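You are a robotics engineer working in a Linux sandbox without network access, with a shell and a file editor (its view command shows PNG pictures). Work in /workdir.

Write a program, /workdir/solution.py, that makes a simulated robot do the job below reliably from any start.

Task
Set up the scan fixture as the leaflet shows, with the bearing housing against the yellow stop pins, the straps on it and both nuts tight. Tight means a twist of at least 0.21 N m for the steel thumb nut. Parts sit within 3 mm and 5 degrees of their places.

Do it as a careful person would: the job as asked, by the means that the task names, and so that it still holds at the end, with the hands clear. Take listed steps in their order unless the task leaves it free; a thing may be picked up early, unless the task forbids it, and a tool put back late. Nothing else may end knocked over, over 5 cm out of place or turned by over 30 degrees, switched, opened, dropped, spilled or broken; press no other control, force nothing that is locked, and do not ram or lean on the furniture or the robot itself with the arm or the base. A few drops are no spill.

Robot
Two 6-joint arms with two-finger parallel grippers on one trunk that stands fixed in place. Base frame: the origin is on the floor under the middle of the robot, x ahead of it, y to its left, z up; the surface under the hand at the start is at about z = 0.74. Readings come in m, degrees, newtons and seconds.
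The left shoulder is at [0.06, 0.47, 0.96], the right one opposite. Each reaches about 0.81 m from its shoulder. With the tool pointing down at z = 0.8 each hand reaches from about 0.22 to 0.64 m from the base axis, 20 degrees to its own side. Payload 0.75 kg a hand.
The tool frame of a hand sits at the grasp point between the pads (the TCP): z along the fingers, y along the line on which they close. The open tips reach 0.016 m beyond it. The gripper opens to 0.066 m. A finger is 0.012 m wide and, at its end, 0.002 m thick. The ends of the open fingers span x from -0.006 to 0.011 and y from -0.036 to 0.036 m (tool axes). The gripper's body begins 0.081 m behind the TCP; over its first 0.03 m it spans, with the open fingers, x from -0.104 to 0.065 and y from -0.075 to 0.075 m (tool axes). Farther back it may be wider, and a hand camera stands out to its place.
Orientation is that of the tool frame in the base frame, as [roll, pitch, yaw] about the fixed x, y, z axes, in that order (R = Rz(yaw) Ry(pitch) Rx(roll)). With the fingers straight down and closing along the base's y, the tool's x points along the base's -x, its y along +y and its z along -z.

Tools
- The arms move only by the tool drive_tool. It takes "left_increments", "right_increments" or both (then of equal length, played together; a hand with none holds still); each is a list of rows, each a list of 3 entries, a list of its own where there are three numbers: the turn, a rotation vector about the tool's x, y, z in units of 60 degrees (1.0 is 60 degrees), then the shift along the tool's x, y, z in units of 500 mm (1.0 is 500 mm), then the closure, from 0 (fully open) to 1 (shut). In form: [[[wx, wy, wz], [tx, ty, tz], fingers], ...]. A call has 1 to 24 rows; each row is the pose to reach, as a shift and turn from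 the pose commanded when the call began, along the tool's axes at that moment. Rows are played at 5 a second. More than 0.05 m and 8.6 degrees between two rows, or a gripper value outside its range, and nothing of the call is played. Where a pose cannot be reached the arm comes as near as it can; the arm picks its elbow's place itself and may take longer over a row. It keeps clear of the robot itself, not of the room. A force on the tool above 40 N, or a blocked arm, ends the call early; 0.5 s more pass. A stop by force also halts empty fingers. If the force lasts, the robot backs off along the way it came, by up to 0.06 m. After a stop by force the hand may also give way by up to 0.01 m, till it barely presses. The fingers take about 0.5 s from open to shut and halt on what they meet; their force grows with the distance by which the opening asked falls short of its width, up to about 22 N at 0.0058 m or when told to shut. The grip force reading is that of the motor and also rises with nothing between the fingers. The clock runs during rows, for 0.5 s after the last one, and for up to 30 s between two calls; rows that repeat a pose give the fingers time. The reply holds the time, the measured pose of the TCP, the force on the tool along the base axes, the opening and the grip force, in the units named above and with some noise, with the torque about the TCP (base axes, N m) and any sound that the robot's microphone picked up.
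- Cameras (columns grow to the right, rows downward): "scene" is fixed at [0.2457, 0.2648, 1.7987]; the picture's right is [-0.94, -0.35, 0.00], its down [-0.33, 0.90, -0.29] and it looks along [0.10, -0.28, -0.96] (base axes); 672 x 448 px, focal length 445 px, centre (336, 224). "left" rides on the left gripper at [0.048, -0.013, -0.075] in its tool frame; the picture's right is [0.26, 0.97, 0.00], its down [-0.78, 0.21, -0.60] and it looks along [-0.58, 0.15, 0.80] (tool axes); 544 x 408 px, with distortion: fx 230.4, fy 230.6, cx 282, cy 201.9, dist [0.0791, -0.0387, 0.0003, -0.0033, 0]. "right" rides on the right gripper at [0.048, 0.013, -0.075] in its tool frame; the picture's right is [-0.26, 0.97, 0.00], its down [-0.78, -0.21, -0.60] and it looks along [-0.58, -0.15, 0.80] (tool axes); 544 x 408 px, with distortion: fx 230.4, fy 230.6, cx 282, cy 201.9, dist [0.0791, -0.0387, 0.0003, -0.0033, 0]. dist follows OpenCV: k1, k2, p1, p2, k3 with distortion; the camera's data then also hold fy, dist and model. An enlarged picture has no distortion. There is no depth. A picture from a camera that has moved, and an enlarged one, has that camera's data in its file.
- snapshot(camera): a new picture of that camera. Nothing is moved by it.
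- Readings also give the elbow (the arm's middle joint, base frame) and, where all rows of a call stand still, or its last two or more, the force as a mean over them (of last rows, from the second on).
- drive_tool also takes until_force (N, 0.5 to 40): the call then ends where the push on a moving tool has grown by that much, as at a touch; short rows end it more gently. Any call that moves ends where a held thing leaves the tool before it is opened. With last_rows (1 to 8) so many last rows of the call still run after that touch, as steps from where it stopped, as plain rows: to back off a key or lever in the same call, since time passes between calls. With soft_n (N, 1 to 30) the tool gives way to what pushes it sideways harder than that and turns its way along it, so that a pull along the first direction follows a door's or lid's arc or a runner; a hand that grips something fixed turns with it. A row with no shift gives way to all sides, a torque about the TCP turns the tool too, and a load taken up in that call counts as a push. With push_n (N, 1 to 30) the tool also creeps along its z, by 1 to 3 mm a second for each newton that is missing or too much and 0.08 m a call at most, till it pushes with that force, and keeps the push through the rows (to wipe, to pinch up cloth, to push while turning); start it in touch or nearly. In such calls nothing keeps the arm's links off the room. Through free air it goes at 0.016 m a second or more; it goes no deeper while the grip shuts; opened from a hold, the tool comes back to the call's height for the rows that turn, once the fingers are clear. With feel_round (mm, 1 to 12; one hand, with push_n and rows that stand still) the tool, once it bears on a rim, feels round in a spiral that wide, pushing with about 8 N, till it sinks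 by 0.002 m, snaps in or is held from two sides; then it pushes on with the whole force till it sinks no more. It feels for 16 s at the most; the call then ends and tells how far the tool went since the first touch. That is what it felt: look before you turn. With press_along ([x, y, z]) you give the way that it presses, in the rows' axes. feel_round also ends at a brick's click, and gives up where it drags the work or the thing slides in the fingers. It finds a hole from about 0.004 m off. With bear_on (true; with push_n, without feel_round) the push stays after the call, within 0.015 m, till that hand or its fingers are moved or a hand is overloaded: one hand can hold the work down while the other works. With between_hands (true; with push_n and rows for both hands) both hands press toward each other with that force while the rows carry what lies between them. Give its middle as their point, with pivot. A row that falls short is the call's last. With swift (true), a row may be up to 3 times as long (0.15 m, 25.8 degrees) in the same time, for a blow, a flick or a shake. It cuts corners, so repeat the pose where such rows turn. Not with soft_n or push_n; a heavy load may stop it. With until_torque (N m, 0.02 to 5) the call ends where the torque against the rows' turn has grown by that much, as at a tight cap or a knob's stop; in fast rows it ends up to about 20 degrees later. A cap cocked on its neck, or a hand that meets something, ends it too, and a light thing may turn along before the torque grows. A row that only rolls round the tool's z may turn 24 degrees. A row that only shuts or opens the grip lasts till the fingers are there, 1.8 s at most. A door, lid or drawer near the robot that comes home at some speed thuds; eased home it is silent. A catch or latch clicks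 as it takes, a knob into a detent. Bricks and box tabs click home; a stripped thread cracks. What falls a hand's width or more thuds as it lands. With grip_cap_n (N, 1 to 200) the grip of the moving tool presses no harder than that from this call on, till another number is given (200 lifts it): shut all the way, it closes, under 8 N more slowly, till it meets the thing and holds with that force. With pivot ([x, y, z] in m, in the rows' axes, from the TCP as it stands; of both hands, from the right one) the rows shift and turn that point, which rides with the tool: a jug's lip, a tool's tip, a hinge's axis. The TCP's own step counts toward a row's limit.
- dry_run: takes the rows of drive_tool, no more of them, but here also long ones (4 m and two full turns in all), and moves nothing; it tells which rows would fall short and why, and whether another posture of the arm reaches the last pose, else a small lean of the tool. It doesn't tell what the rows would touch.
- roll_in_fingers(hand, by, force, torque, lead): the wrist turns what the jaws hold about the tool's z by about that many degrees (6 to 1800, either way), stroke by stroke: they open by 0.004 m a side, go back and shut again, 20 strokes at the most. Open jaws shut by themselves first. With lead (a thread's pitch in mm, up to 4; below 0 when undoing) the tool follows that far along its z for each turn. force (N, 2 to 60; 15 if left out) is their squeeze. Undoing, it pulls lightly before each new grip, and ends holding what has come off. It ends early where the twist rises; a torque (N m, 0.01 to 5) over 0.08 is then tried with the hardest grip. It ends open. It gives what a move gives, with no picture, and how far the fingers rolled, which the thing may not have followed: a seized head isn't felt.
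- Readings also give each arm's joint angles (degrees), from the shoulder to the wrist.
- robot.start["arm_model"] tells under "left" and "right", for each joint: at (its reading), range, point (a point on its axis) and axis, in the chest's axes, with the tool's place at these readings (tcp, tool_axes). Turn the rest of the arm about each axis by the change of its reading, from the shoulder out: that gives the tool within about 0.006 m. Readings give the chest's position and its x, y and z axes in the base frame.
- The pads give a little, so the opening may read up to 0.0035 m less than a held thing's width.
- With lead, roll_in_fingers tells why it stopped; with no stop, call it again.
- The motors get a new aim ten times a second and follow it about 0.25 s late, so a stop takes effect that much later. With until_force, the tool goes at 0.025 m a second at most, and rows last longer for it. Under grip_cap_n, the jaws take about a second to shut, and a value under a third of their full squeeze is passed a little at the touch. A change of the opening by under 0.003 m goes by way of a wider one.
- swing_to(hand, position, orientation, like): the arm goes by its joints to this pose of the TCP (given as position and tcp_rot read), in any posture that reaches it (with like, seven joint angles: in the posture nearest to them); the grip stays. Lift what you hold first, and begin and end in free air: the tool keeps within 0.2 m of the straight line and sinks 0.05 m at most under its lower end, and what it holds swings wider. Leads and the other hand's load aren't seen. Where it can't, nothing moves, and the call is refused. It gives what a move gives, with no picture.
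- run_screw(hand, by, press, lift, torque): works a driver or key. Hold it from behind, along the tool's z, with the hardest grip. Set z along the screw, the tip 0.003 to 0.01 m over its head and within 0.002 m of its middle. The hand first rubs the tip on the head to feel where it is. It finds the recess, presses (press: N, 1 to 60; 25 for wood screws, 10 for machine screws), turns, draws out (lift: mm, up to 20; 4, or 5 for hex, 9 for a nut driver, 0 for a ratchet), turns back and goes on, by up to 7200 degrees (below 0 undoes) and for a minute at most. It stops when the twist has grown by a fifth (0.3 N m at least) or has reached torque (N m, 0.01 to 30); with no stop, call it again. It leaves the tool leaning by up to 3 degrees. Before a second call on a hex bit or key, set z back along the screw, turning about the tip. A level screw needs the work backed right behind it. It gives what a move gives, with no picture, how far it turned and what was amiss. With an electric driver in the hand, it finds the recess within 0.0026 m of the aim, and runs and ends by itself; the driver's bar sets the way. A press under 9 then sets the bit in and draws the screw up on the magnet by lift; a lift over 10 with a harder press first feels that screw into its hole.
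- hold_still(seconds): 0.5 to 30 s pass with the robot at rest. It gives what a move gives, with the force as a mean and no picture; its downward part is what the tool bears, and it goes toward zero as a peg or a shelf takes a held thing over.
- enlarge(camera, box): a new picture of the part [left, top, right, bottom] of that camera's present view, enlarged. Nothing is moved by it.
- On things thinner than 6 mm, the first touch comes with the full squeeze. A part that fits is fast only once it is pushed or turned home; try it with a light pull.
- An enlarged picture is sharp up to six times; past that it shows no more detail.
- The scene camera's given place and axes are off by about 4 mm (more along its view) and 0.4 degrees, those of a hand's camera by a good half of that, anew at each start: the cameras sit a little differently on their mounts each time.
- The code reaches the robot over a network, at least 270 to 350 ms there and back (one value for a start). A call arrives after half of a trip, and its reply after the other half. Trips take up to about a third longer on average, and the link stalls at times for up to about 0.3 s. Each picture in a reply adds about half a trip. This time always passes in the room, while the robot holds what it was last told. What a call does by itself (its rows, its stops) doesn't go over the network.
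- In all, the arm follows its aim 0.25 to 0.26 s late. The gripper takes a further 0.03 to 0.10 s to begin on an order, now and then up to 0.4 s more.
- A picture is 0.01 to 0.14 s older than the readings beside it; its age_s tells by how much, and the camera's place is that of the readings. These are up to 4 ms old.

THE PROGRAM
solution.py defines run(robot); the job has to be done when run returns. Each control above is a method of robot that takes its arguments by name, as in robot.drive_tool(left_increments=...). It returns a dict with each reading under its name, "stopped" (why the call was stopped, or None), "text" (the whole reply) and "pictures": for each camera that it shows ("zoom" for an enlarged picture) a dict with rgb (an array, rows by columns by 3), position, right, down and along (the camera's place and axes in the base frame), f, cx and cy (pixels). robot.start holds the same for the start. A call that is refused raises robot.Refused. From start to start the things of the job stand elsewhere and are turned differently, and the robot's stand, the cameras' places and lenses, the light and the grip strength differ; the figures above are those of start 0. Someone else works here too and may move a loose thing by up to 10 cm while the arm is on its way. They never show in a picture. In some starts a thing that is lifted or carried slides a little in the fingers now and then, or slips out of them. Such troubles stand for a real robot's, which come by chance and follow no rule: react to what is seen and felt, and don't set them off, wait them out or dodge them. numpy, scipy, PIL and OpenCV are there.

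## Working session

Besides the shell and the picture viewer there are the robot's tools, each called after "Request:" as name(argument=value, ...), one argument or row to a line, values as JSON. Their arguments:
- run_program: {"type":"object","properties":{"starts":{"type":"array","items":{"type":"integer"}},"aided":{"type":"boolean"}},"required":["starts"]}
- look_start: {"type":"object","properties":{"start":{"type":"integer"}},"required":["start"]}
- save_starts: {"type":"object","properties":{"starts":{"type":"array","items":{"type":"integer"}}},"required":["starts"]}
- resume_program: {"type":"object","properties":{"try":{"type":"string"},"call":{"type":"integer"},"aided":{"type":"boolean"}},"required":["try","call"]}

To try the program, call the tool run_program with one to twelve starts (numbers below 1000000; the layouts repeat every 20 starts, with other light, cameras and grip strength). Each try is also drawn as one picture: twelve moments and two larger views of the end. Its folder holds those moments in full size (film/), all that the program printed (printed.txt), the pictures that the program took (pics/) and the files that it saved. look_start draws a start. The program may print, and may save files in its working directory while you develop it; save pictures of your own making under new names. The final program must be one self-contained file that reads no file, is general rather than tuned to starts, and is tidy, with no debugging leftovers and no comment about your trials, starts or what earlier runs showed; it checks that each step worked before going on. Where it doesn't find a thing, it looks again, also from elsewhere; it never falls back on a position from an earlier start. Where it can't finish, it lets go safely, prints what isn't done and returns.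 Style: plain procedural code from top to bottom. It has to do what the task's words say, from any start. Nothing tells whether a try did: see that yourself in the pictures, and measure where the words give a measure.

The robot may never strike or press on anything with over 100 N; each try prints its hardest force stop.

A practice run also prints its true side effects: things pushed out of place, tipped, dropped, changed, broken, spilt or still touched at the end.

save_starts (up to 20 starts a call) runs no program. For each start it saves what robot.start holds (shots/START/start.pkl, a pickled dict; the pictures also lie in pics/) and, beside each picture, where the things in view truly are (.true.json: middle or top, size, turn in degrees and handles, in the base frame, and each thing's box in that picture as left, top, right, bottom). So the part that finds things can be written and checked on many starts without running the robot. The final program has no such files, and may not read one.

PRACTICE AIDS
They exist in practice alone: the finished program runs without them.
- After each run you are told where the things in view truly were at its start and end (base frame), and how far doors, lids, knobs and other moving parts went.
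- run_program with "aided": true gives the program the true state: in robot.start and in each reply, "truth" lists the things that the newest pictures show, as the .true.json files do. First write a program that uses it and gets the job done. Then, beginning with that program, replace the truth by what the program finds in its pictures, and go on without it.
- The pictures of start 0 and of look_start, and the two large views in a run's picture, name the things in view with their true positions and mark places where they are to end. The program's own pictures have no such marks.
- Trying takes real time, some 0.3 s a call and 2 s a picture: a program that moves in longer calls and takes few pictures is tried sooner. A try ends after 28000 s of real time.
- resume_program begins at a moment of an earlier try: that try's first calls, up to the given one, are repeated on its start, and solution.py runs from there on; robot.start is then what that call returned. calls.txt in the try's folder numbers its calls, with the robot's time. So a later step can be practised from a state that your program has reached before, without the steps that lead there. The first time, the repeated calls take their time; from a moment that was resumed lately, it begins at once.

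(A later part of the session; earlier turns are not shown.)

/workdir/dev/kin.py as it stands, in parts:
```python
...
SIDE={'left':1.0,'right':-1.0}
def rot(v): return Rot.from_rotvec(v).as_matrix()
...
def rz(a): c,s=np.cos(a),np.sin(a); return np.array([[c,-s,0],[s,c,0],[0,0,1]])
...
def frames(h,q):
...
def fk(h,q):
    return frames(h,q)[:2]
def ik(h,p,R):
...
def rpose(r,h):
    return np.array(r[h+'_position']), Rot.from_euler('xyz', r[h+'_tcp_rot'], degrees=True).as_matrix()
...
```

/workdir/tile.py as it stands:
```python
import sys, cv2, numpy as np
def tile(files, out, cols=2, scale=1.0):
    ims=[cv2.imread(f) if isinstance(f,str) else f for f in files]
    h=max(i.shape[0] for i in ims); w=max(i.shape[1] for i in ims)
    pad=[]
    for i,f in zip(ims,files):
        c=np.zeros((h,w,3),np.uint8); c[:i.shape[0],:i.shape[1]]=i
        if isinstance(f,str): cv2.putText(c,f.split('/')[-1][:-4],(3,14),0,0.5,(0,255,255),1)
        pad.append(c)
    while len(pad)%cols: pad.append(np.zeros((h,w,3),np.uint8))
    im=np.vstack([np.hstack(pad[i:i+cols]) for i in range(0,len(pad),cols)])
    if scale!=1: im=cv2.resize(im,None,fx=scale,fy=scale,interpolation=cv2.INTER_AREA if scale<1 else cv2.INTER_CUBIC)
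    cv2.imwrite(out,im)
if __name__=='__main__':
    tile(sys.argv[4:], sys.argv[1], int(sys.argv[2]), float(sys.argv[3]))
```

Request:
run_program(
  starts=[17,6],
)

```text
start 17: the program ran to its end; ended at 357 s after 170 calls; force stops 0; side effects: none; picture: runs/007_start17/film.png
truly, at the start (base frame, m): red standoff middle [0.446, 0.326, 0.769], turned -99.0 degrees; rest button middle [0.397, 0.333, 0.762], turned -99.0 degrees; yellow stop pin middle [0.469, -0.193, 0.781], turned -99.0 degrees; red standoff middle [0.439, 0.278, 0.769], turned -99.0 degrees; rest button middle [0.389, 0.286, 0.762], turned -99.0 degrees; yellow stop pin middle [0.462, -0.241, 0.781], turned -99.0 degrees; red standoff middle [0.431, 0.231, 0.769], turned -99.0 degrees; rest button middle [0.382, 0.238, 0.762], turned -99.0 degrees; yellow stop pin middle [0.454, -0.288, 0.781], turned -99.0 degrees; white target post middle [0.42, -0.186, 0.774], turned -99.0 degrees; white target post middle [0.412, -0.233, 0.774], turned -99.0 degrees; white target post middle [0.405, -0.281, 0.774], turned -99.0 degrees; white target post middle [0.398, -0.328, 0.774], turned -99.0 degrees; bearing housing middle [0.573, 0.309, 0.76], turned -81.0 degrees; clamp sleeve middle [0.55, -0.249, 0.762], turned -111.0 degrees; green clamp strap middle [0.638, -0.235, 0.745], turned -94.0 degrees
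truly, at the end (base frame, m): red standoff middle [0.446, 0.326, 0.769], turned -99.0 degrees; rest button middle [0.397, 0.333, 0.762], turned -99.0 degrees; yellow stop pin middle [0.469, -0.193, 0.781], turned -99.0 degrees; red standoff middle [0.439, 0.278, 0.769], turned -99.0 degrees; rest button middle [0.389, 0.286, 0.762], turned -99.0 degrees; yellow stop pin middle [0.462, -0.241, 0.781], turned -99.0 degrees; red standoff middle [0.431, 0.231, 0.769], turned -99.0 degrees; rest button middle [0.382, 0.238, 0.762], turned -99.0 degrees; yellow stop pin middle [0.454, -0.288, 0.781], turned -99.0 degrees; white target post middle [0.42, -0.186, 0.774], turned -99.0 degrees; white target post middle [0.412, -0.233, 0.774], turned -99.0 degrees; white target post middle [0.405, -0.281, 0.774], turned -99.0 degrees; white target post middle [0.398, -0.328, 0.774], turned -99.0 degrees; bearing housing middle [0.573, 0.309, 0.76], turned -81.0 degrees; clamp sleeve middle [0.55, -0.249, 0.762], turned -111.0 degrees; green clamp strap middle [0.638, -0.235, 0.745], turned -94.0 degrees

start 6: the program ran to its end; ended at 354 s after 170 calls; force stops 0; side effects: none; picture: runs/007_start6/film.png
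truly, at the start (base frame, m): red standoff middle [0.459, 0.324, 0.769], turned -58.0 degrees; rest button middle [0.417, 0.298, 0.762], turned -58.0 degrees; yellow stop pin middle [0.444, -0.223, 0.781], turned -76.0 degrees; red standoff middle [0.484, 0.284, 0.769], turned -58.0 degrees; rest button middle [0.442, 0.257, 0.762], turned -58.0 degrees; yellow stop pin middle [0.455, -0.27, 0.781], turned -76.0 degrees; red standoff middle [0.51, 0.243, 0.769], turned -58.0 degrees; rest button middle [0.467, 0.216, 0.762], turned -58.0 degrees; yellow stop pin middle [0.467, -0.316, 0.781], turned -76.0 degrees; white target post middle [0.395, -0.235, 0.774], turned -76.0 degrees; white target post middle [0.407, -0.282, 0.774], turned -76.0 degrees; white target post middle [0.418, -0.328, 0.774], turned -76.0 degrees; white target post middle [0.43, -0.375, 0.774], turned -76.0 degrees; bearing housing middle [0.643, 0.239, 0.76], turned -88.0 degrees; clamp sleeve middle [0.606, -0.183, 0.762], turned -97.0 degrees; green clamp strap middle [0.676, -0.212, 0.745], turned -112.0 degrees
truly, at the end (base frame, m): red standoff middle [0.459, 0.324, 0.769], turned -58.0 degrees; rest button middle [0.417, 0.298, 0.762], turned -58.0 degrees; yellow stop pin middle [0.444, -0.223, 0.781], turned -76.0 degrees; red standoff middle [0.484, 0.284, 0.769], turned -58.0 degrees; rest button middle [0.442, 0.257, 0.762], turned -58.0 degrees; yellow stop pin middle [0.455, -0.27, 0.781], turned -76.0 degrees; red standoff middle [0.51, 0.243, 0.769], turned -58.0 degrees; rest button middle [0.467, 0.216, 0.762], turned -58.0 degrees; yellow stop pin middle [0.467, -0.316, 0.781], turned -76.0 degrees; white target post middle [0.395, -0.235, 0.774], turned -76.0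 degrees; white target post middle [0.407, -0.282, 0.774], turned -76.0 degrees; white target post middle [0.418, -0.328, 0.774], turned -76.0 degrees; white target post middle [0.43, -0.375, 0.774], turned -76.0 degrees; bearing housing middle [0.643, 0.239, 0.76], turned -88.0 degrees; clamp sleeve middle [0.606, -0.183, 0.762], turned -97.0 degrees; green clamp strap middle [0.676, -0.212, 0.745], turned -112.0 degrees
```

```bash
cd /workdir; cat >> dev/kin.py <<'EOF'
def readq(r,h):
    q=np.radians(np.delete(r[h+'_joint angles'],2)); p0,R0=rpose(r,h)
    p,R,pts,ax=frames(h,q)
    J=np.array([np.r_[np.cross(a,p-c),a] for c,a in zip(pts,ax)]).T
    w=np.r_[[1/5e-5]*3,[1/6e-4]*3]
    e=np.r_[p0-p,Rot.from_matrix(R0@R.T).as_rotvec()]
    return q+np.linalg.lstsq(np.vstack([J*w[:,None],np.eye(6)/5e-4]),np.r_[e*w,np.zeros(6)],rcond=None)[0]
EOF
cat > /tmp/t.py <<'EOF'
import sys,time; sys.path.insert(0,'dev')
from plate0 import *
import matplotlib; matplotlib.use('Agg'); import matplotlib.pyplot as plt
EOF
python3 /tmp/t.py; cat > /tmp/t.py <<'EOF'
import sys,time; sys.path.insert(0,'dev')
from plate0 import *
np.set_printoptions(precision=2,suppress=True,linewidth=190)
logs=[pickle.load(open(f'runs/007_start{s}/log.pkl','rb')) for s in (17,6)]
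im=np.full((900,1500,3),255,np.uint8)
for li,log in enumerate(logs):
  for hi,h in enumerate(SIDE):
    E=[e for e in log if e.get('tag') in('step','wait')]
    q0=log[0]['q']
    C=np.degrees([e['q']-q0 for e in E]); Q=np.degrees([readq(e['r'],h)-q0 for e in E])
    for j in range(6):
        ox,oy=250+500*(j%3),250+450*(j//3)
        cv2.line(im,(ox-200,oy+200),(ox+200,oy-200),(200,200,200)); cv2.putText(im,f'q{j+1}',(ox-200,oy-180),0,0.7,(0,0,0))
        pts=np.int32(np.c_[ox+80*C[:,j],oy-80*Q[:,j]+(60 if j in(1,2) else 0)])
        col=[(255,0,0),(0,150,0),(0,0,255),(200,0,200)][li*2+hi]
        cv2.polylines(im,[pts],False,col,1,cv2.LINE_AA)
        for p in pts: cv2.circle(im,tuple(p),2,col,-1)
cv2.imwrite('/tmp/a.png',im)
for e,f in zip(*logs):
    if e['kind']=='move' and e['tag'][:4] in('ramp','dith'):
        print(e['tag'],np.degrees(readq(e['r'],'left')-e['q']),np.degrees(readq(e['r'],'right')-e['q']),np.degrees(readq(f['r'],'left')-e['q']))
EOF
python3 /tmp/t.py
```

```text
ramp1 [-0.18  0.94 -0.45 -0.17  0.03 -0.25] [-0.27  0.72 -0.03 -0.14 -0.01 -0.3 ] [-0.23  0.74 -0.42 -0.28  0.24 -0.14]
ramp1 [-0.18  0.72  0.02 -0.36 -0.13 -0.05] [-0.34  0.88 -0.41 -0.1   0.34 -0.57] [-0.33  0.92 -0.76 -0.25  0.59 -0.53]
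ramp1 [-0.09  1.27 -1.   -0.41  0.48 -0.13] [-0.68  0.63 -0.64 -0.2   0.06 -0.2 ] [-0.48  0.34  0.49 -0.1  -0.3  -0.42]
ramp1 [ 0.42  2.47 -0.32  0.19  0.88  0.31] [0.16 1.85 0.31 0.16 0.23 0.41] [ 0.28  1.62  0.67  0.29  0.48 -0.06]
ramp1 [0.2  2.81 0.08 0.12 0.68 0.27] [0.01 2.82 0.42 0.16 0.33 0.26] [0.16 2.55 0.42 0.02 0.51 0.24]
ramp1 [0.18 2.61 0.72 0.2  0.21 0.08] [0.16 2.72 0.42 0.3  0.48 0.24] [ 0.21  3.12 -0.96  0.42  1.39  0.14]
ramp1 [ 0.22  2.2   0.99 -0.15  0.18  0.16] [ 0.2   2.29  1.17 -0.04 -0.14  0.3 ] [ 0.26  3.01 -0.42  0.26  1.08 -0.01]
ramp1 [ 0.35  2.23  0.96 -0.13  0.57  0.53] [0.21 2.57 0.84 0.04 0.24 0.2 ] [ 0.37  3.1  -0.42  0.03  1.07  0.17]
ramp1 [-0.45  0.79 -0.25 -0.14  0.08 -0.36] [-0.37  1.06  0.3  -0.1  -0.05 -0.24] [-0.38  1.78 -1.71 -0.32  0.86 -0.24]
ramp1 [-0.42  0.62 -0.09 -0.14  0.2  -0.51] [-0.29  0.4   0.24  0.15 -0.02 -0.58] [-0.16  1.19 -0.98 -0.32  0.64 -0.38]
ramp1 [-0.38  0.74 -0.34 -0.26  0.31 -0.46] [-0.2   0.43  0.3  -0.16 -0.2  -0.42] [-0.29  0.96 -0.38 -0.15  0.09 -0.55]
ramp3 [-0.4   0.69  0.35 -0.17 -0.09 -0.39] [-0.17  0.8  -0.21 -0.19  0.18 -0.21] [-0.39  1.06  0.12 -0.08 -0.05 -0.21]
ramp3 [-0.43  0.62  0.1   0.13  0.01 -0.47] [-0.14  0.92 -0.51 -0.43  0.31 -0.27] [-0.36  0.65  0.15 -0.27 -0.05 -0.28]
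ramp3 [-0.44  0.57  0.57 -0.13 -0.3  -0.69] [-0.26  0.48 -0.03 -0.29  0.19 -0.26] [-0.49  0.83 -0.07  0.1   0.36 -0.41]
ramp3 [ 0.36  1.91  0.31 -0.19  0.38  0.3 ] [0.32 1.89 0.76 0.2  0.04 0.12] [ 0.27  2.12 -0.03  0.02  0.83  0.31]
ramp3 [0.22 2.51 0.67 0.08 0.54 0.13] [ 0.14  2.55  0.63  0.3   0.48 -0.07] [ 0.1   2.92 -0.1   0.31  0.78  0.05]
ramp3 [ 0.41  2.3   0.44 -0.28  0.2   0.31] [ 0.3   2.21  1.09 -0.05 -0.29  0.53] [0.17 2.46 0.66 0.34 0.17 0.01]
ramp3 [0.33 2.48 0.69 0.01 0.33 0.5 ] [0.22 2.58 0.57 0.1  0.49 0.31] [ 0.22  2.52  0.8   0.07  0.02 -0.09]
ramp3 [ 0.5   2.27  1.04 -0.35  0.47  0.65] [ 0.36  2.37  0.86 -0.14  0.61  0.56] [ 0.31  2.62  0.28  0.32  0.59 -0.07]
ramp3 [-0.32  1.04  0.63 -0.62 -0.11 -0.02] [-0.25  1.07  0.46  0.2  -0.16 -0.11] [-0.41  1.47 -0.26  0.21  0.42 -0.72]
ramp3 [-0.17  0.54  0.34 -0.09  0.05  0.01] [-0.3   0.67 -0.08 -0.29  0.15 -0.18] [-0.54  0.76 -0.06  0.29  0.08 -0.9 ]
ramp3 [-0.29  0.61 -0.15 -0.4   0.5  -0.05] [-0.33  1.06 -0.21  0.03  0.78 -0.47] [-0.31  0.7  -0.17 -0.2   0.37 -0.35]
ramp8 [-0.46  0.82 -0.1  -0.19  0.13 -0.51] [-0.22  0.8   0.18 -0.08  0.08 -0.32] [-0.4   1.02 -0.19 -0.08  0.34 -0.51]
ramp8 [-0.42  0.77 -0.26 -0.36  0.17 -0.12] [-0.14  0.76 -0.06 -0.27  0.18  0.09] [-0.38  0.81 -0.27 -0.27  0.25 -0.22]
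ramp8 [-0.4   0.67 -0.11 -0.12  0.07 -0.44] [-0.35  0.73 -0.15  0.09 -0.06 -0.53] [-0.29  0.69  0.09 -0.41  0.06 -0.16]
ramp8 [0.32 1.95 0.27 0.04 0.68 0.1 ] [ 0.2   1.99  0.38  0.06  0.34 -0.08] [ 0.27  1.83  0.4  -0.07  0.41 -0.  ]
ramp8 [ 0.38  2.76  0.02 -0.11  0.69  0.31] [ 0.12  2.55  0.45  0.28  0.61 -0.12] [ 0.33  2.62  0.1  -0.12  0.81  0.  ]
ramp8 [0.38 2.65 0.06 0.08 0.83 0.16] [ 0.36  2.65  0.45 -0.14  0.7   0.56] [ 0.33  2.79 -0.01 -0.09  0.85  0.28]
ramp8 [ 0.29  2.58  0.19  0.13  0.72 -0.09] [0.24 2.49 0.68 0.21 0.53 0.16] [ 0.25  2.78 -0.1   0.23  0.72 -0.13]
ramp8 [ 0.39  2.69  0.   -0.22  0.71 -0.01] [ 0.19  2.47  0.78  0.19  0.4  -0.  ] [ 0.3   2.51  0.59 -0.01  0.32 -0.08]
ramp8 [-0.33  1.55  0.51 -0.18  0.06 -0.02] [-0.19  1.24  0.16 -0.3  -0.01 -0.03] [-0.26  1.49 -0.06 -0.37  0.28 -0.01]
ramp8 [-0.28  0.72  0.04 -0.26  0.21  0.12] [-0.35  0.58  0.19 -0.16  0.08 -0.28] [-0.27  0.59  0.13 -0.46 -0.11  0.04]
ramp8 [-0.32  0.84 -0.08 -0.23  0.21 -0.18] [-0.23  0.67  0.23  0.06  0.14  0.12] [-0.41  0.77 -0.13 -0.22  0.2  -0.18]
dith12_2 [-0.16  1.56  0.56  0.05  0.11  0.12] [-0.    1.59  0.55 -0.18  0.12  0.03] [-0.1   1.55  0.25 -0.07  0.48 -0.29]
dith12_2 [-0.01  1.52  0.25 -0.13  0.03 -0.15] [-0.07  1.57  0.49 -0.13  0.34 -0.18] [-0.04  1.56 -0.07 -0.07  0.6   0.01]
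dith12_2 [ 0.02  1.67  0.11  0.05  0.32 -0.09] [-0.03  1.53  0.18 -0.03  0.6   0.05] [-0.11  1.77  0.06 -0.13 -0.03  0.01]
dith12_2 [-0.08  1.29  0.62  0.08 -0.15 -0.16] [-0.1   1.3   0.62 -0.02  0.04 -0.14] [-0.1   1.53  0.32 -0.02  0.58 -0.11]
dith12_2 [-0.03  1.52  0.17 -0.06  0.55  0.19] [-0.06  1.79  0.28 -0.05  0.57  0.09] [ 0.06  1.53 -0.06  0.05  0.76 -0.09]
dith12_2 [-0.11  1.59  0.2  -0.22  0.55 -0.07] [-0.13  1.42  0.28  0.07  0.23  0.12] [-0.1   1.47 -0.2  -0.2   0.44  0.02]
dith20_4 [ 0.07  1.66  0.42 -0.1  -0.01 -0.14] [ 0.04  1.65  0.2  -0.21  0.06  0.22] [ 0.02  1.72 -0.26 -0.21  0.42 -0.04]
dith20_4 [-0.01  1.55  0.43 -0.26  0.28 -0.02] [-0.03  1.68  0.24  0.13  0.16 -0.2 ] [-0.07  1.6   0.23 -0.27  0.15  0.1 ]
dith20_4 [ 0.09  1.65  0.09  0.05  0.7  -0.01] [-0.03  1.63  0.06 -0.15  0.38 -0.01] [ 0.04  1.9   0.14 -0.07  0.25  0.06]
dith20_4 [ 0.01  1.7   0.57  0.07  0.   -0.15] [0.02 1.6  0.3  0.03 0.57 0.02] [-0.01  1.67  0.16  0.17  0.41 -0.08]
dith20_4 [ 0.03  1.56  0.12 -0.24  0.67  0.08] [-0.02  1.66  0.39 -0.23  0.43  0.06] [ 0.12  1.55  0.21 -0.03  0.37 -0.03]
dith20_4 [ 0.01  1.57 -0.04 -0.02  0.51  0.12] [ 0.03  1.33  0.4  -0.1   0.01 -0.18] [0.08 1.61 0.03 0.1  0.24 0.03]
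dith22_2 [-0.16  1.44  0.3  -0.01  0.17 -0.05] [-0.02  1.35  0.17  0.09  0.65 -0.25] [-0.1   1.29  0.06 -0.2   0.65 -0.06]
dith22_2 [-0.14  1.86  0.04 -0.14  0.43  0.1 ] [-0.1   1.8   0.35 -0.21  0.34 -0.1 ] [-0.14  1.79  0.11  0.05  0.2  -0.1 ]
dith22_2 [-0.08  1.56  0.25 -0.09  0.47  0.08] [-0.01  1.67 -0.02 -0.02  0.85 -0.05] [-0.14  1.59  0.18  0.13  0.74 -0.02]
dith22_2 [ 0.05  1.64  0.17 -0.04  0.36  0.05] [-0.03  1.57  0.36  0.16  0.43 -0.05] [ 0.01  1.31  0.2   0.06  0.59 -0.24]
dith22_2 [ 0.03  1.5  -0.04 -0.06  0.47 -0.03] [-0.03  1.33  0.46 -0.04  0.3  -0.21] [-0.01  1.36  0.05 -0.03  0.55 -0.01]
dith22_2 [-0.21  1.5   0.29 -0.12 -0.01 -0.07] [ 0.03  1.45  0.44 -0.1   0.33  0.08] [-0.08  1.54  0.25 -0.02  0.45  0.06]Traceback (most recent call last):
  File "/tmp/t.py", line 3, in <module>
    import matplotlib; matplotlib.use('Agg'); import matplotlib.pyplot as plt
    ^^^^^^^^^^^^^^^^^
ModuleNotFoundError: No module named 'matplotlib'
```

View /tmp/a.png

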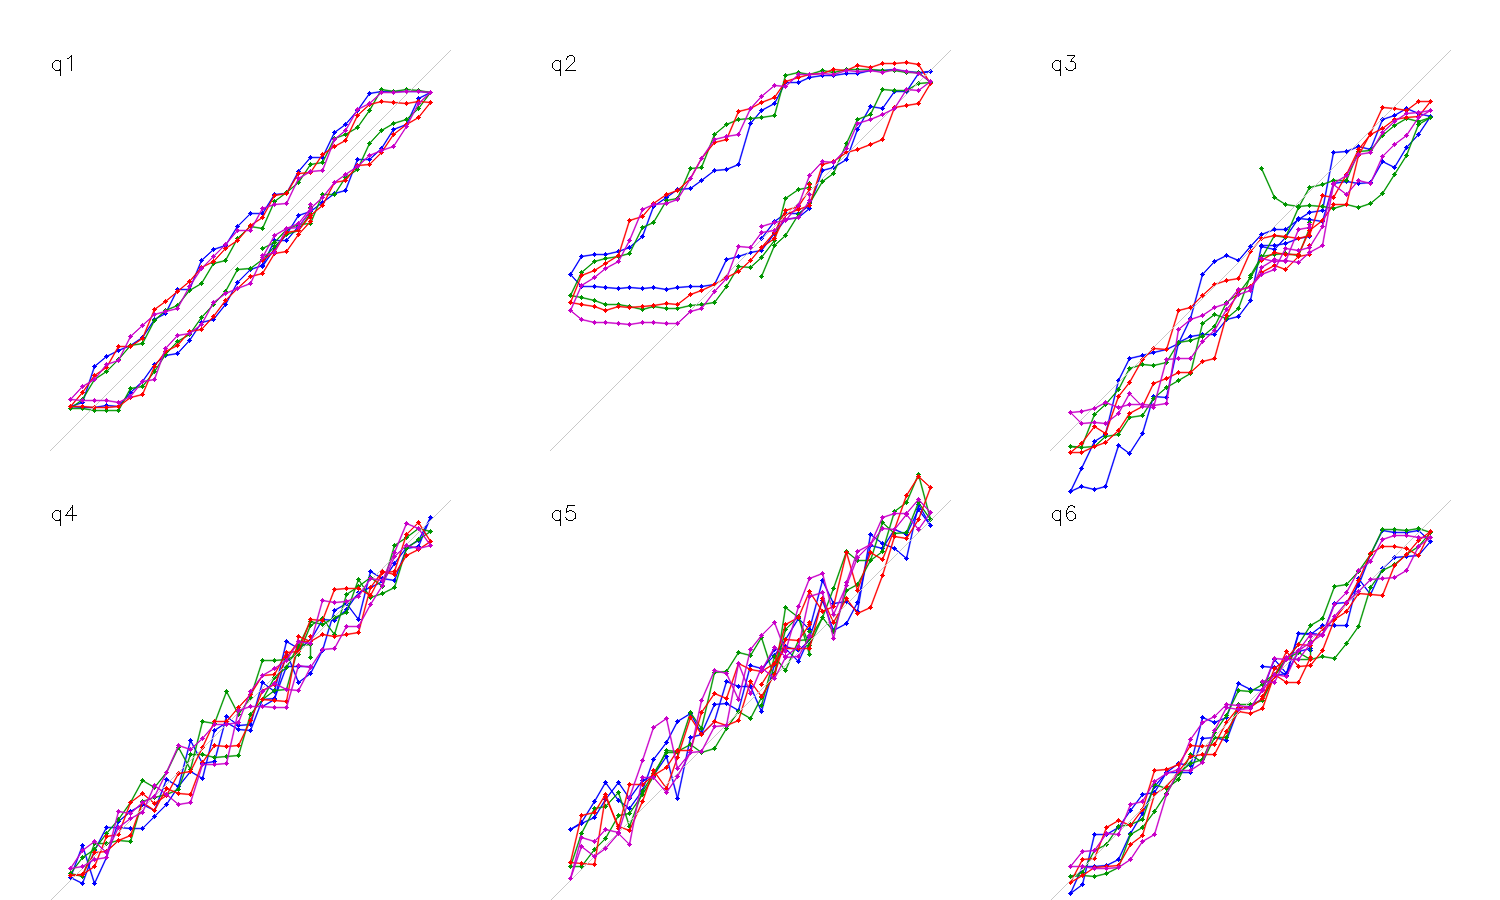

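```bash
cd /workdir; cat > /tmp/t.py <<'EOF'
import sys,time; sys.path.insert(0,'dev')
from plate0 import *
np.set_printoptions(precision=2,suppress=True,linewidth=190)
logs=[pickle.load(open(f'runs/007_start{s}/log.pkl','rb')) for s in (17,6)]
log=logs[0]
for e in log:
    if e.get('tag')=='shape':
        r=e['r']; print(r['t'],r['left_position'],r['left_tcp_rot'],np.degrees(readq(r,'left')),r['left_elbow'],r['left_ft_force'])
E=[e for e in log if e.get('tag') in('step','wait')]
for e in E[-16:]:
    r=e['r']; p,R=rpose(r,'right'); pc,Rc=fk('right',e['q']); Ec=frames('right',e['q'])[2][2]; Em=frames('right',readq(r,'right'))[2][2]
    print(e['tag'],r['t'],(p-pc)*1000,np.degrees(Rot.from_matrix(Rc.T@R).as_rotvec()),(r['right_elbow']-Ec)*1000,(r['right_elbow']-Em)*1000,r['right_ft_force'])
for tag in ('dith12_2','dith20_4','dith22_2'):
    X=[]
    for log in logs:
        for h in SIDE:
            x=np.array([np.r_[(rpose(e['r'],h)[0]-fk(h,e['q'])[0])*1000@rz(e['q'][0]*-SIDE[h]),np.degrees(Rot.from_matrix(fk(h,e['q'])[1].T@rpose(e['r'],h)[1]).as_rotvec())] for e in log if e.get('tag')==tag])
            X.append(x-x.mean(0))
    print(tag,np.vstack(X).std(0))
EOF
python3 /tmp/t.py; python3 tile.py /tmp/a.png 3 0.8 runs/007_start17/pics/*zoom.png;  python3 tile.py /tmp/b.png 3 0.8 $(ls runs/007_start6/pics/*zoom.png | tail -6)
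```

```text
274.2 [0.3017, 0.4179, 0.9951] [179.7, -0.7, 179.4] [ 12.27 -19.14 122.27  -0.13  77.67  11.7 ] [0.0203, 0.4818, 1.2608] [5.2, -0.9, 0.4]
278.9 [0.3013, 0.4181, 0.9949] [179.7, -0.8, 179.5] [ 12.21 -19.2  122.36  -0.1   77.67  11.71] [0.0203, 0.4818, 1.2608] [4.3, -1.2, 1.0]
283.6 [0.3012, 0.4183, 0.9945] [179.7, -0.8, 179.5] [ 12.19 -19.17 122.41  -0.12  77.65  11.71] [0.0158, 0.4796, 1.2613] [3.0, -1.4, 0.7]
288.1 [0.301, 0.4184, 0.9945] [179.7, -0.8, 179.6] [ 12.17 -19.21 122.45  -0.11  77.65  11.74] [0.0158, 0.4796, 1.2613] [2.9, -0.6, -0.4]
293.9 [0.3008, 0.4186, 0.9945] [179.7, -0.8, 179.6] [ 12.13 -19.27 122.5   -0.11  77.65  11.78] [0.0158, 0.4796, 1.2613] [2.7, -0.7, -0.3]
299.6 [0.3007, 0.4188, 0.9945] [179.7, -0.8, 179.7] [ 12.1  -19.29 122.51  -0.11  77.66  11.81] [0.0158, 0.4796, 1.2613] [1.7, -0.8, 0.2]
304.2 [0.3006, 0.4188, 0.9945] [179.7, -0.8, 179.7] [ 12.1  -19.3  122.52  -0.11  77.67  11.81] [0.0158, 0.4796, 1.2613] [1.6, -0.9, 0.1]
308.8 [0.3006, 0.4189, 0.9945] [179.7, -0.8, 179.7] [ 12.09 -19.33 122.54  -0.12  77.65  11.8 ] [0.0158, 0.4796, 1.2613] [1.5, 0.5, 0.1]
313.2 [0.3005, 0.419, 0.9946] [179.7, -0.8, 179.8] [ 12.06 -19.35 122.54  -0.11  77.67  11.83] [0.0158, 0.4796, 1.2613] [1.4, 1.4, 0.0]
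319.0 [0.3005, 0.4191, 0.9946] [179.7, -0.8, 179.8] [ 12.05 -19.37 122.57  -0.12  77.65  11.83] [0.0158, 0.4796, 1.2613] [0.7, -0.1, 0.1]
324.7 [0.3004, 0.4191, 0.9947] [179.7, -0.8, 179.8] [ 12.02 -19.39 122.57  -0.09  77.67  11.82] [0.0166, 0.4797, 1.2626] [1.0, 0.0, -0.3]
330.5 [0.3004, 0.4192, 0.9947] [179.7, -0.8, 179.8] [ 12.01 -19.4  122.57  -0.1   77.67  11.81] [0.0166, 0.4797, 1.2626] [0.0, -0.5, -0.4]
336.1 [0.3004, 0.4192, 0.9948] [179.7, -0.8, 179.8] [ 12.01 -19.41 122.56  -0.1   77.68  11.81] [0.0166, 0.4797, 1.2626] [0.3, 0.8, -0.2]
342.0 [0.3004, 0.4192, 0.9948] [179.7, -0.7, 179.9] [ 12.   -19.46 122.59  -0.09  77.64  11.85] [0.0166, 0.4797, 1.2626] [0.6, -0.3, -0.7]
347.6 [0.3004, 0.4192, 0.9949] [179.7, -0.7, 179.9] [ 12.01 -19.47 122.58  -0.11  77.65  11.91] [0.0166, 0.4797, 1.2626] [1.4, -0.8, 0.2]
352.3 [0.3004, 0.4193, 0.9949] [179.7, -0.7, 179.9] [ 12.   -19.47 122.59  -0.12  77.65  11.91] [0.0166, 0.4797, 1.2626] [-0.5, -0.6, -0.7]
356.7 [0.3004, 0.4193, 0.9949] [179.7, -0.7, 179.9] [ 12.   -19.47 122.59  -0.12  77.65  11.91] [0.0166, 0.4797, 1.2626] [-0.4, -0.2, -0.5]
step 65.8 [ -0.81  -4.28 -15.97] [0.01 1.5  0.09] [ 3.46 -2.57 -9.46] [-0.72 -2.29 -3.32] [7.1, 2.0, 1.2]
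step 67.0 [ -1.22  -4.2  -15.08] [0.16 1.56 0.06] [ 4.67 -2.55 -9.69] [ 0.88 -2.34 -4.1 ] [1.0, 0.4, 0.9]
step 68.2 [ -1.71  -4.   -13.3 ] [0.21 1.52 0.04] [ 4.48 -1.43 -4.72] [ 1.24 -1.33  0.11] [-7.2, -3.1, -0.2]
step 69.3 [ -0.78  -3.8  -10.94] [0.26 1.18 0.03] [ 1.99 -0.41 -4.84] [-0.83 -0.23 -0.66] [-2.9, -2.1, 0.7]
step 70.4 [-0.23 -3.58 -9.08] [0.04 0.94 0.28] [ 1.81 -1.19 -4.17] [-0.79 -0.61 -0.53] [3.1, 0.0, 3.1]
step 71.5 [ -1.36  -3.55 -10.34] [0.19 0.99 0.08] [-0.37  0.33 -5.19] [-2.51  0.73 -2.16] [-2.6, -1.7, 1.7]
step 72.7 [-0.67 -3.8  -8.51] [0.32 0.75 0.07] [-0.64  1.55 -0.51] [-2.44  2.02  1.97] [0.8, -1.5, 3.1]
step 73.7 [-0.17 -3.85 -7.9 ] [0.46 0.7  0.05] [ 1.39 -0.83 -1.63] [-0.51 -0.47  1.09] [2.5, 1.3, 1.5]
step 74.9 [-0.74 -2.98 -8.89] [0.49 0.85 0.04] [ 1.43  1.09 -1.75] [-0.53  0.82  1.41] [-1.0, -1.7, 1.5]
step 75.9 [-0.7 -3.6 -8.4] [0.2  0.7  0.21] [ 1.27  0.3  -1.07] [-0.48  0.82  1.34] [4.5, 1.3, 3.2]
step 77.2 [-1.24 -4.01 -8.92] [0.22 0.95 0.21] [ 0.21  0.42 -0.49] [-1.53  1.06  1.85] [-0.9, -1.4, 1.1]
step 78.2 [-1.46 -3.6  -8.96] [0.14 1.   0.2 ] [ 1.66 -3.17 -3.1 ] [-0.22 -2.63 -0.48] [-1.2, -0.7, 2.6]
step 79.4 [ -2.76  -4.19 -12.6 ] [0.2  1.64 0.3 ] [ 0.51 -2.86 -5.72] [-2.3  -2.64 -1.41] [-9.5, -4.1, 1.2]
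step 80.5 [ -1.74  -4.66 -11.06] [0.11 1.39 0.3 ] [-0.34 -2.84 -2.93] [-3.21 -2.14  1.21] [-8.5, -2.7, 1.1]
step 81.5 [ -0.61  -3.82 -10.04] [0.21 0.83 0.01] [ 2.52  0.07 -1.85] [0.09 0.57 1.73] [1.4, 0.5, 1.8]
wait 87.4 [ -2.01  -4.02 -11.44] [0.24 1.23 0.11] [ 1.42  2.27 -3.35] [-1.03  2.42  0.46] [-3.0, -2.4, 1.2]
dith12_2 [0.96 0.78 1.73 0.09 0.26 0.13]
dith20_4 [0.89 0.67 1.67 0.13 0.25 0.09]
dith22_2 [0.62 0.78 1.83 0.09 0.19 0.1 ]
```

View /tmp/a.png

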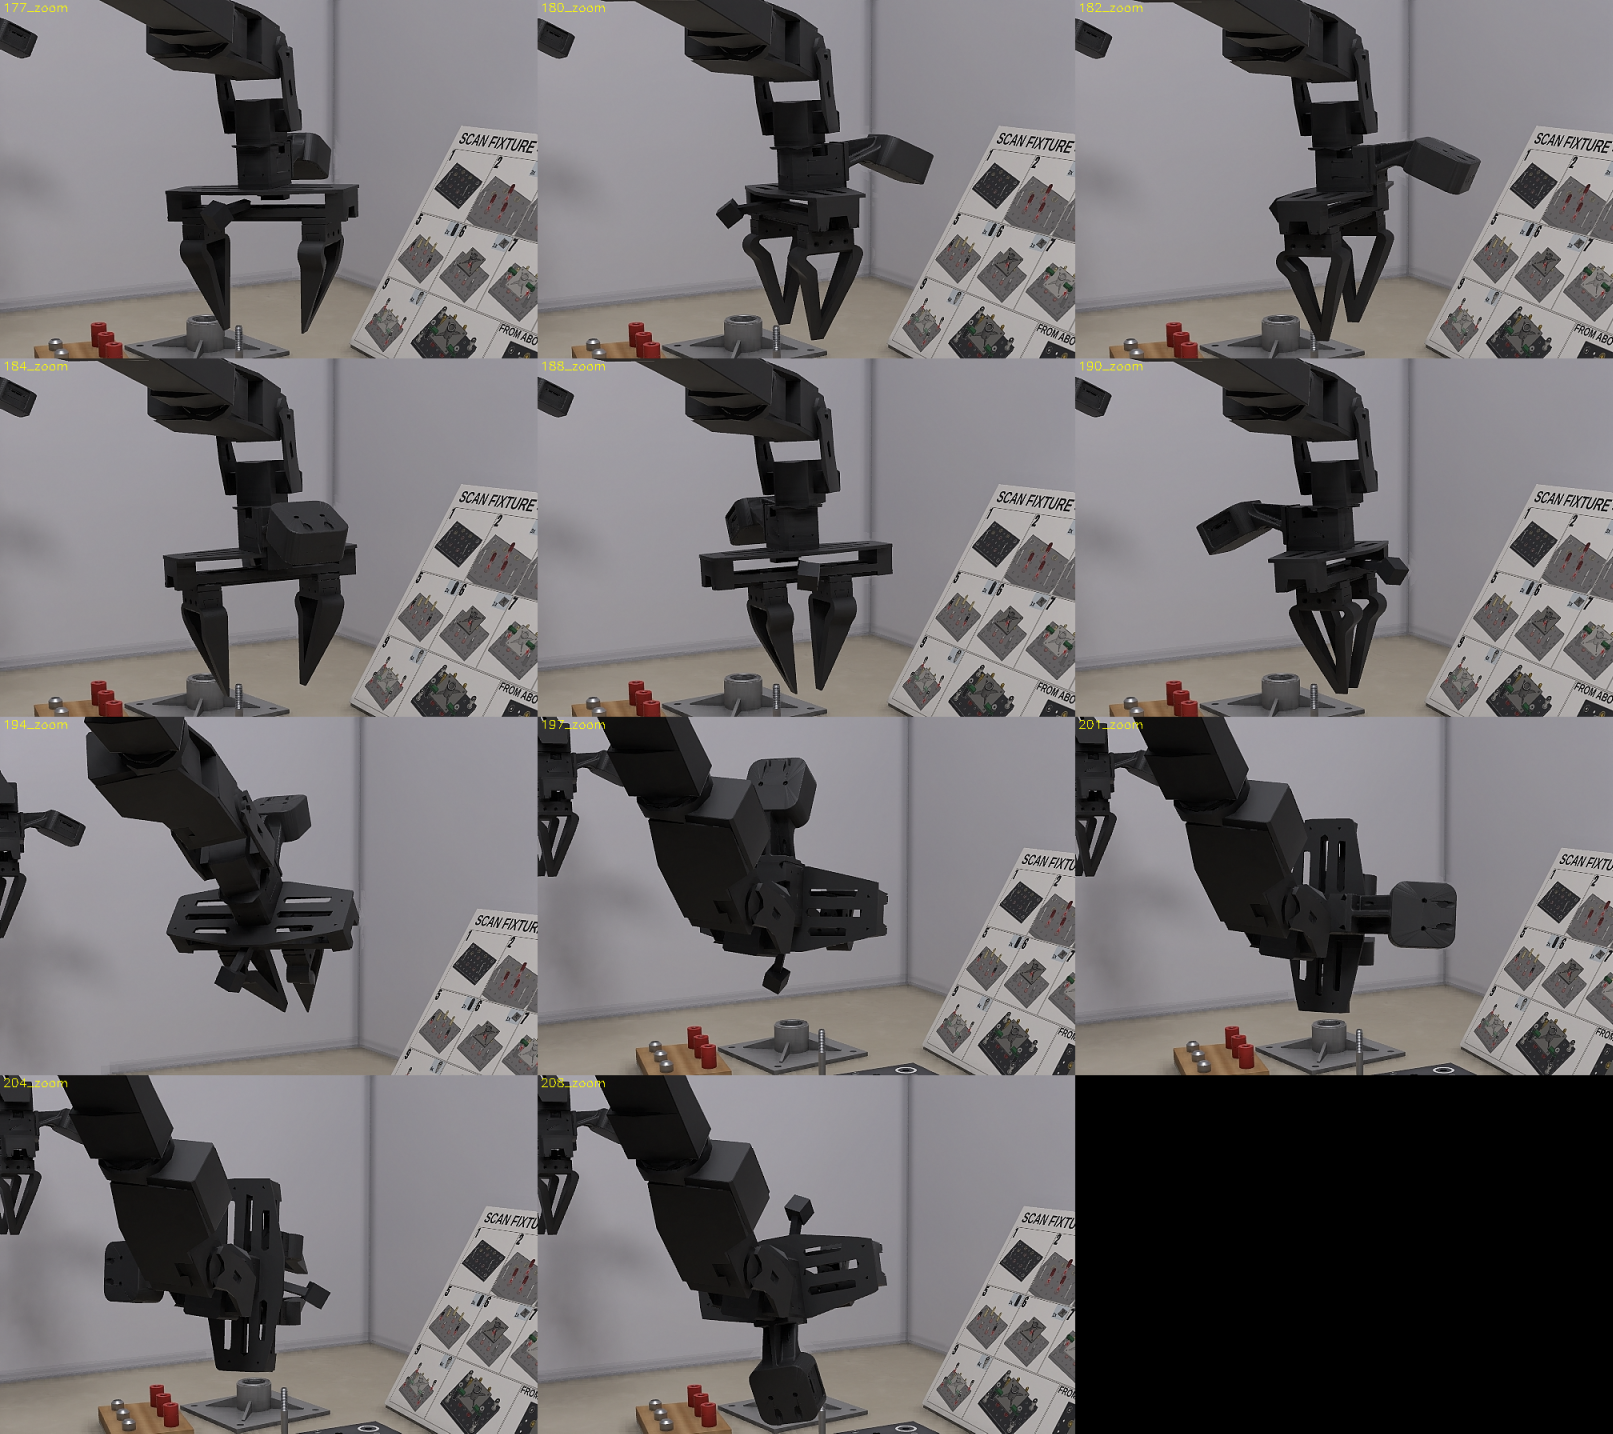

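View /tmp/b.png

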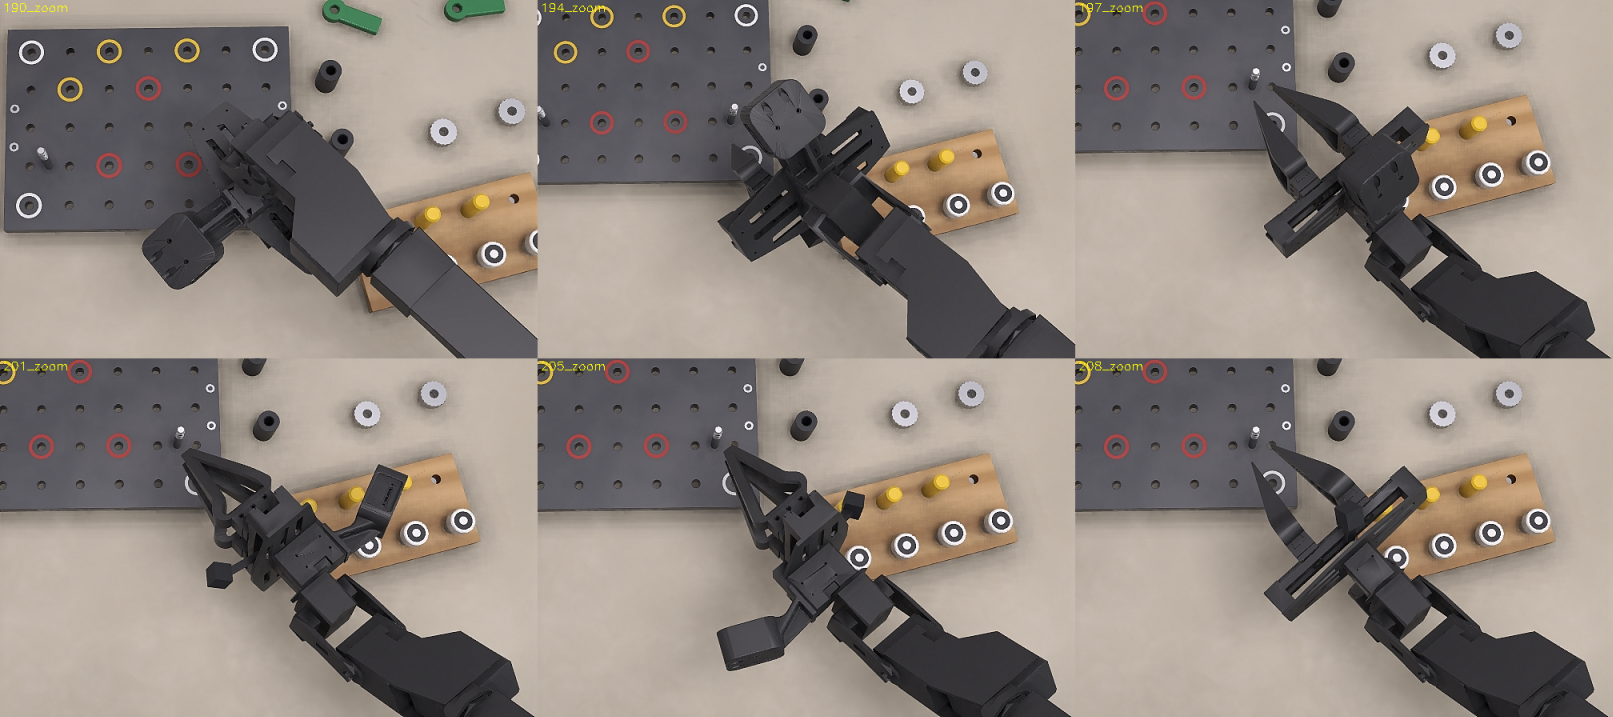

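```bash
cd /workdir; cat > /tmp/t.py <<'EOF'
import sys,time; sys.path.insert(0,'dev')
from plate0 import *
np.set_printoptions(precision=3,suppress=True,linewidth=190)
out=[]
for h in SIDE:
    M=[];ims=[]
    for s in range(20):
        d=pickle.load(open(f'shots/{s}/start.pkl','rb')); im=d['pictures'][h]['rgb'].max(2).astype('f')
        M.append(im<0.5*np.percentile(im,75)); ims.append(d['pictures'][h]['rgb'])
    m=np.mean(M,0); out.append(cv2.resize(cv2.applyColorMap((m*255).astype('u1'),cv2.COLORMAP_JET),None,fx=1.5,fy=1.5))
cv2.imwrite('/tmp/a.png',np.hstack(out))
def grav(h,q):
    P,R,pts,ax=frames(h,q)
    E,W=pts[2],pts[3]; H=W+R@np.array([-0.015,0,0.085])
    ms=[(0.8,(pts[0]+E)/2,1),(0.85,(E+W)/2,2),(0.85,H,5)]
    return np.array([sum(m*9.81*np.cross(c-pts[j],[0,0,-1])@ax[j] for m,c,k in ms if k>=j) for j in range(6)])
rows=[]
for s in (6,8,12):
    log=pickle.load(open(f'runs/005_start{s}/log.pkl','rb')); prev={}
    for e in log:
        if e['kind']!='move': continue
        h=e['h']; qc=ik(h,e['p'],e['R'])[0]; q=readq(e['r'],h)
        p,R,pts,ax=frames(h,q); J=np.array([np.r_[np.cross(a,p-c),a] for c,a in zip(pts,ax)]).T
        tau=J.T@np.r_[e['r'][h+'_ft_force'],e['r'][h+'_wrist_torque']]
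        dirn=np.zeros(6)
        if h in prev:
            p0,R0=prev[h]; w=Rot.from_matrix(R0.T@e['R']).as_rotvec()
            qs=np.degrees([ik(h,p0+(e['p']-p0)*k,R0@rot(w*k))[0] for k in (0.5,0.9,1)])
            dirn=np.where((abs(qs[2]-qs[0])>1.5)&((qs[2]-qs[0])*(qs[2]-qs[1])>0),np.sign(qs[2]-qs[0]),0)
        prev[h]=(e['p'],e['R'])
        rows.append((np.degrees(q-qc),grav(h,q),tau,dirn,s*2+(h=='left')))
L,G,T,D,I=[np.array(x) for x in zip(*rows)]
for j in range(6):
    A=np.c_[np.ones(len(L)),G[:,j],T[:,j]]; c=np.linalg.lstsq(A,L[:,j],rcond=None)[0]
    print(j,'force fit',c,(A@c-L[:,j]).std(),L[:,j].std(),end=' | ')
    k=D[:,j]!=0
    A=np.c_[np.ones(len(L)),G[:,j],D[:,j],D[:,j]*abs(G[:,j])][k]; c=np.linalg.lstsq(A,L[k,j],rcond=None)[0]
    print('dir fit',k.sum(),c,(A@c-L[k,j]).std())
for i in np.unique(I):
    k=I==i; print(i,[np.linalg.lstsq(np.c_[G[k,j],T[k,j]],L[k,j],rcond=None)[0] for j in range(6)])
EOF
python3 /tmp/t.py
```

```text
0 force fit [-0.009  0.     0.296] 0.1785526844438276 0.21178004276859896 | dir fit 102 [-0.047  0.    -0.191  0.   ] 0.13083012120213533
1 force fit [ 0.63   0.084 -0.144] 0.6220576318887087 0.6468375697606887 | dir fit 84 [ 0.096  0.14   0.008 -0.099] 0.19629251929055616
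2 force fit [-0.316  0.218  0.175] 0.3390070347711628 0.5429297189494311 | dir fit 84 [-0.094  0.203  0.013 -0.136] 0.33046636996964324
3 force fit [-0.026  0.669 -0.028] 0.20932843226794076 0.21332568252086445 | dir fit 54 [-0.042  0.34  -0.082 -0.557] 0.37708399437183215
4 force fit [-0.068  0.666 -0.042] 0.3040062164834207 0.32671959128452926 | dir fit 108 [-0.16   0.777 -0.017 -0.63 ] 0.25716029899693404
5 force fit [ -0.001 -12.279   3.526] 0.23997932364826258 0.30074913046216295 | dir fit 84 [  0.007 -44.748  -0.286 -48.901] 0.3506132318857774
12 [array([0.   , 0.274]), array([ 0.158, -0.17 ]), array([0.1  , 0.186]), array([0.807, 0.185]), array([ 0.986, -0.057]), array([19.292,  2.732])]
13 [array([0.   , 0.259]), array([ 0.139, -0.102]), array([0.181, 0.193]), array([0.796, 0.016]), array([ 0.173, -0.089]), array([40.386,  3.192])]
16 [array([0.   , 0.338]), array([ 0.155, -0.062]), array([0.14, 0.19]), array([ 0.439, -0.184]), array([ 0.324, -0.055]), array([-12.302,   3.419])]
17 [array([0. , 0.3]), array([ 0.158, -0.287]), array([0.145, 0.158]), array([ 0.293, -0.115]), array([ 0.251, -0.022]), array([-68.533,   3.758])]
24 [array([0.   , 0.274]), array([ 0.166, -0.126]), array([0.09 , 0.175]), array([ 1.043, -0.019]), array([ 1.149, -0.037]), array([-6.647,  3.917])]
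25 [array([0.   , 0.343]), array([ 0.143, -0.15 ]), array([0.171, 0.158]), array([ 0.723, -0.225]), array([ 0.067, -0.03 ]), array([-65.334,   4.591])]
```

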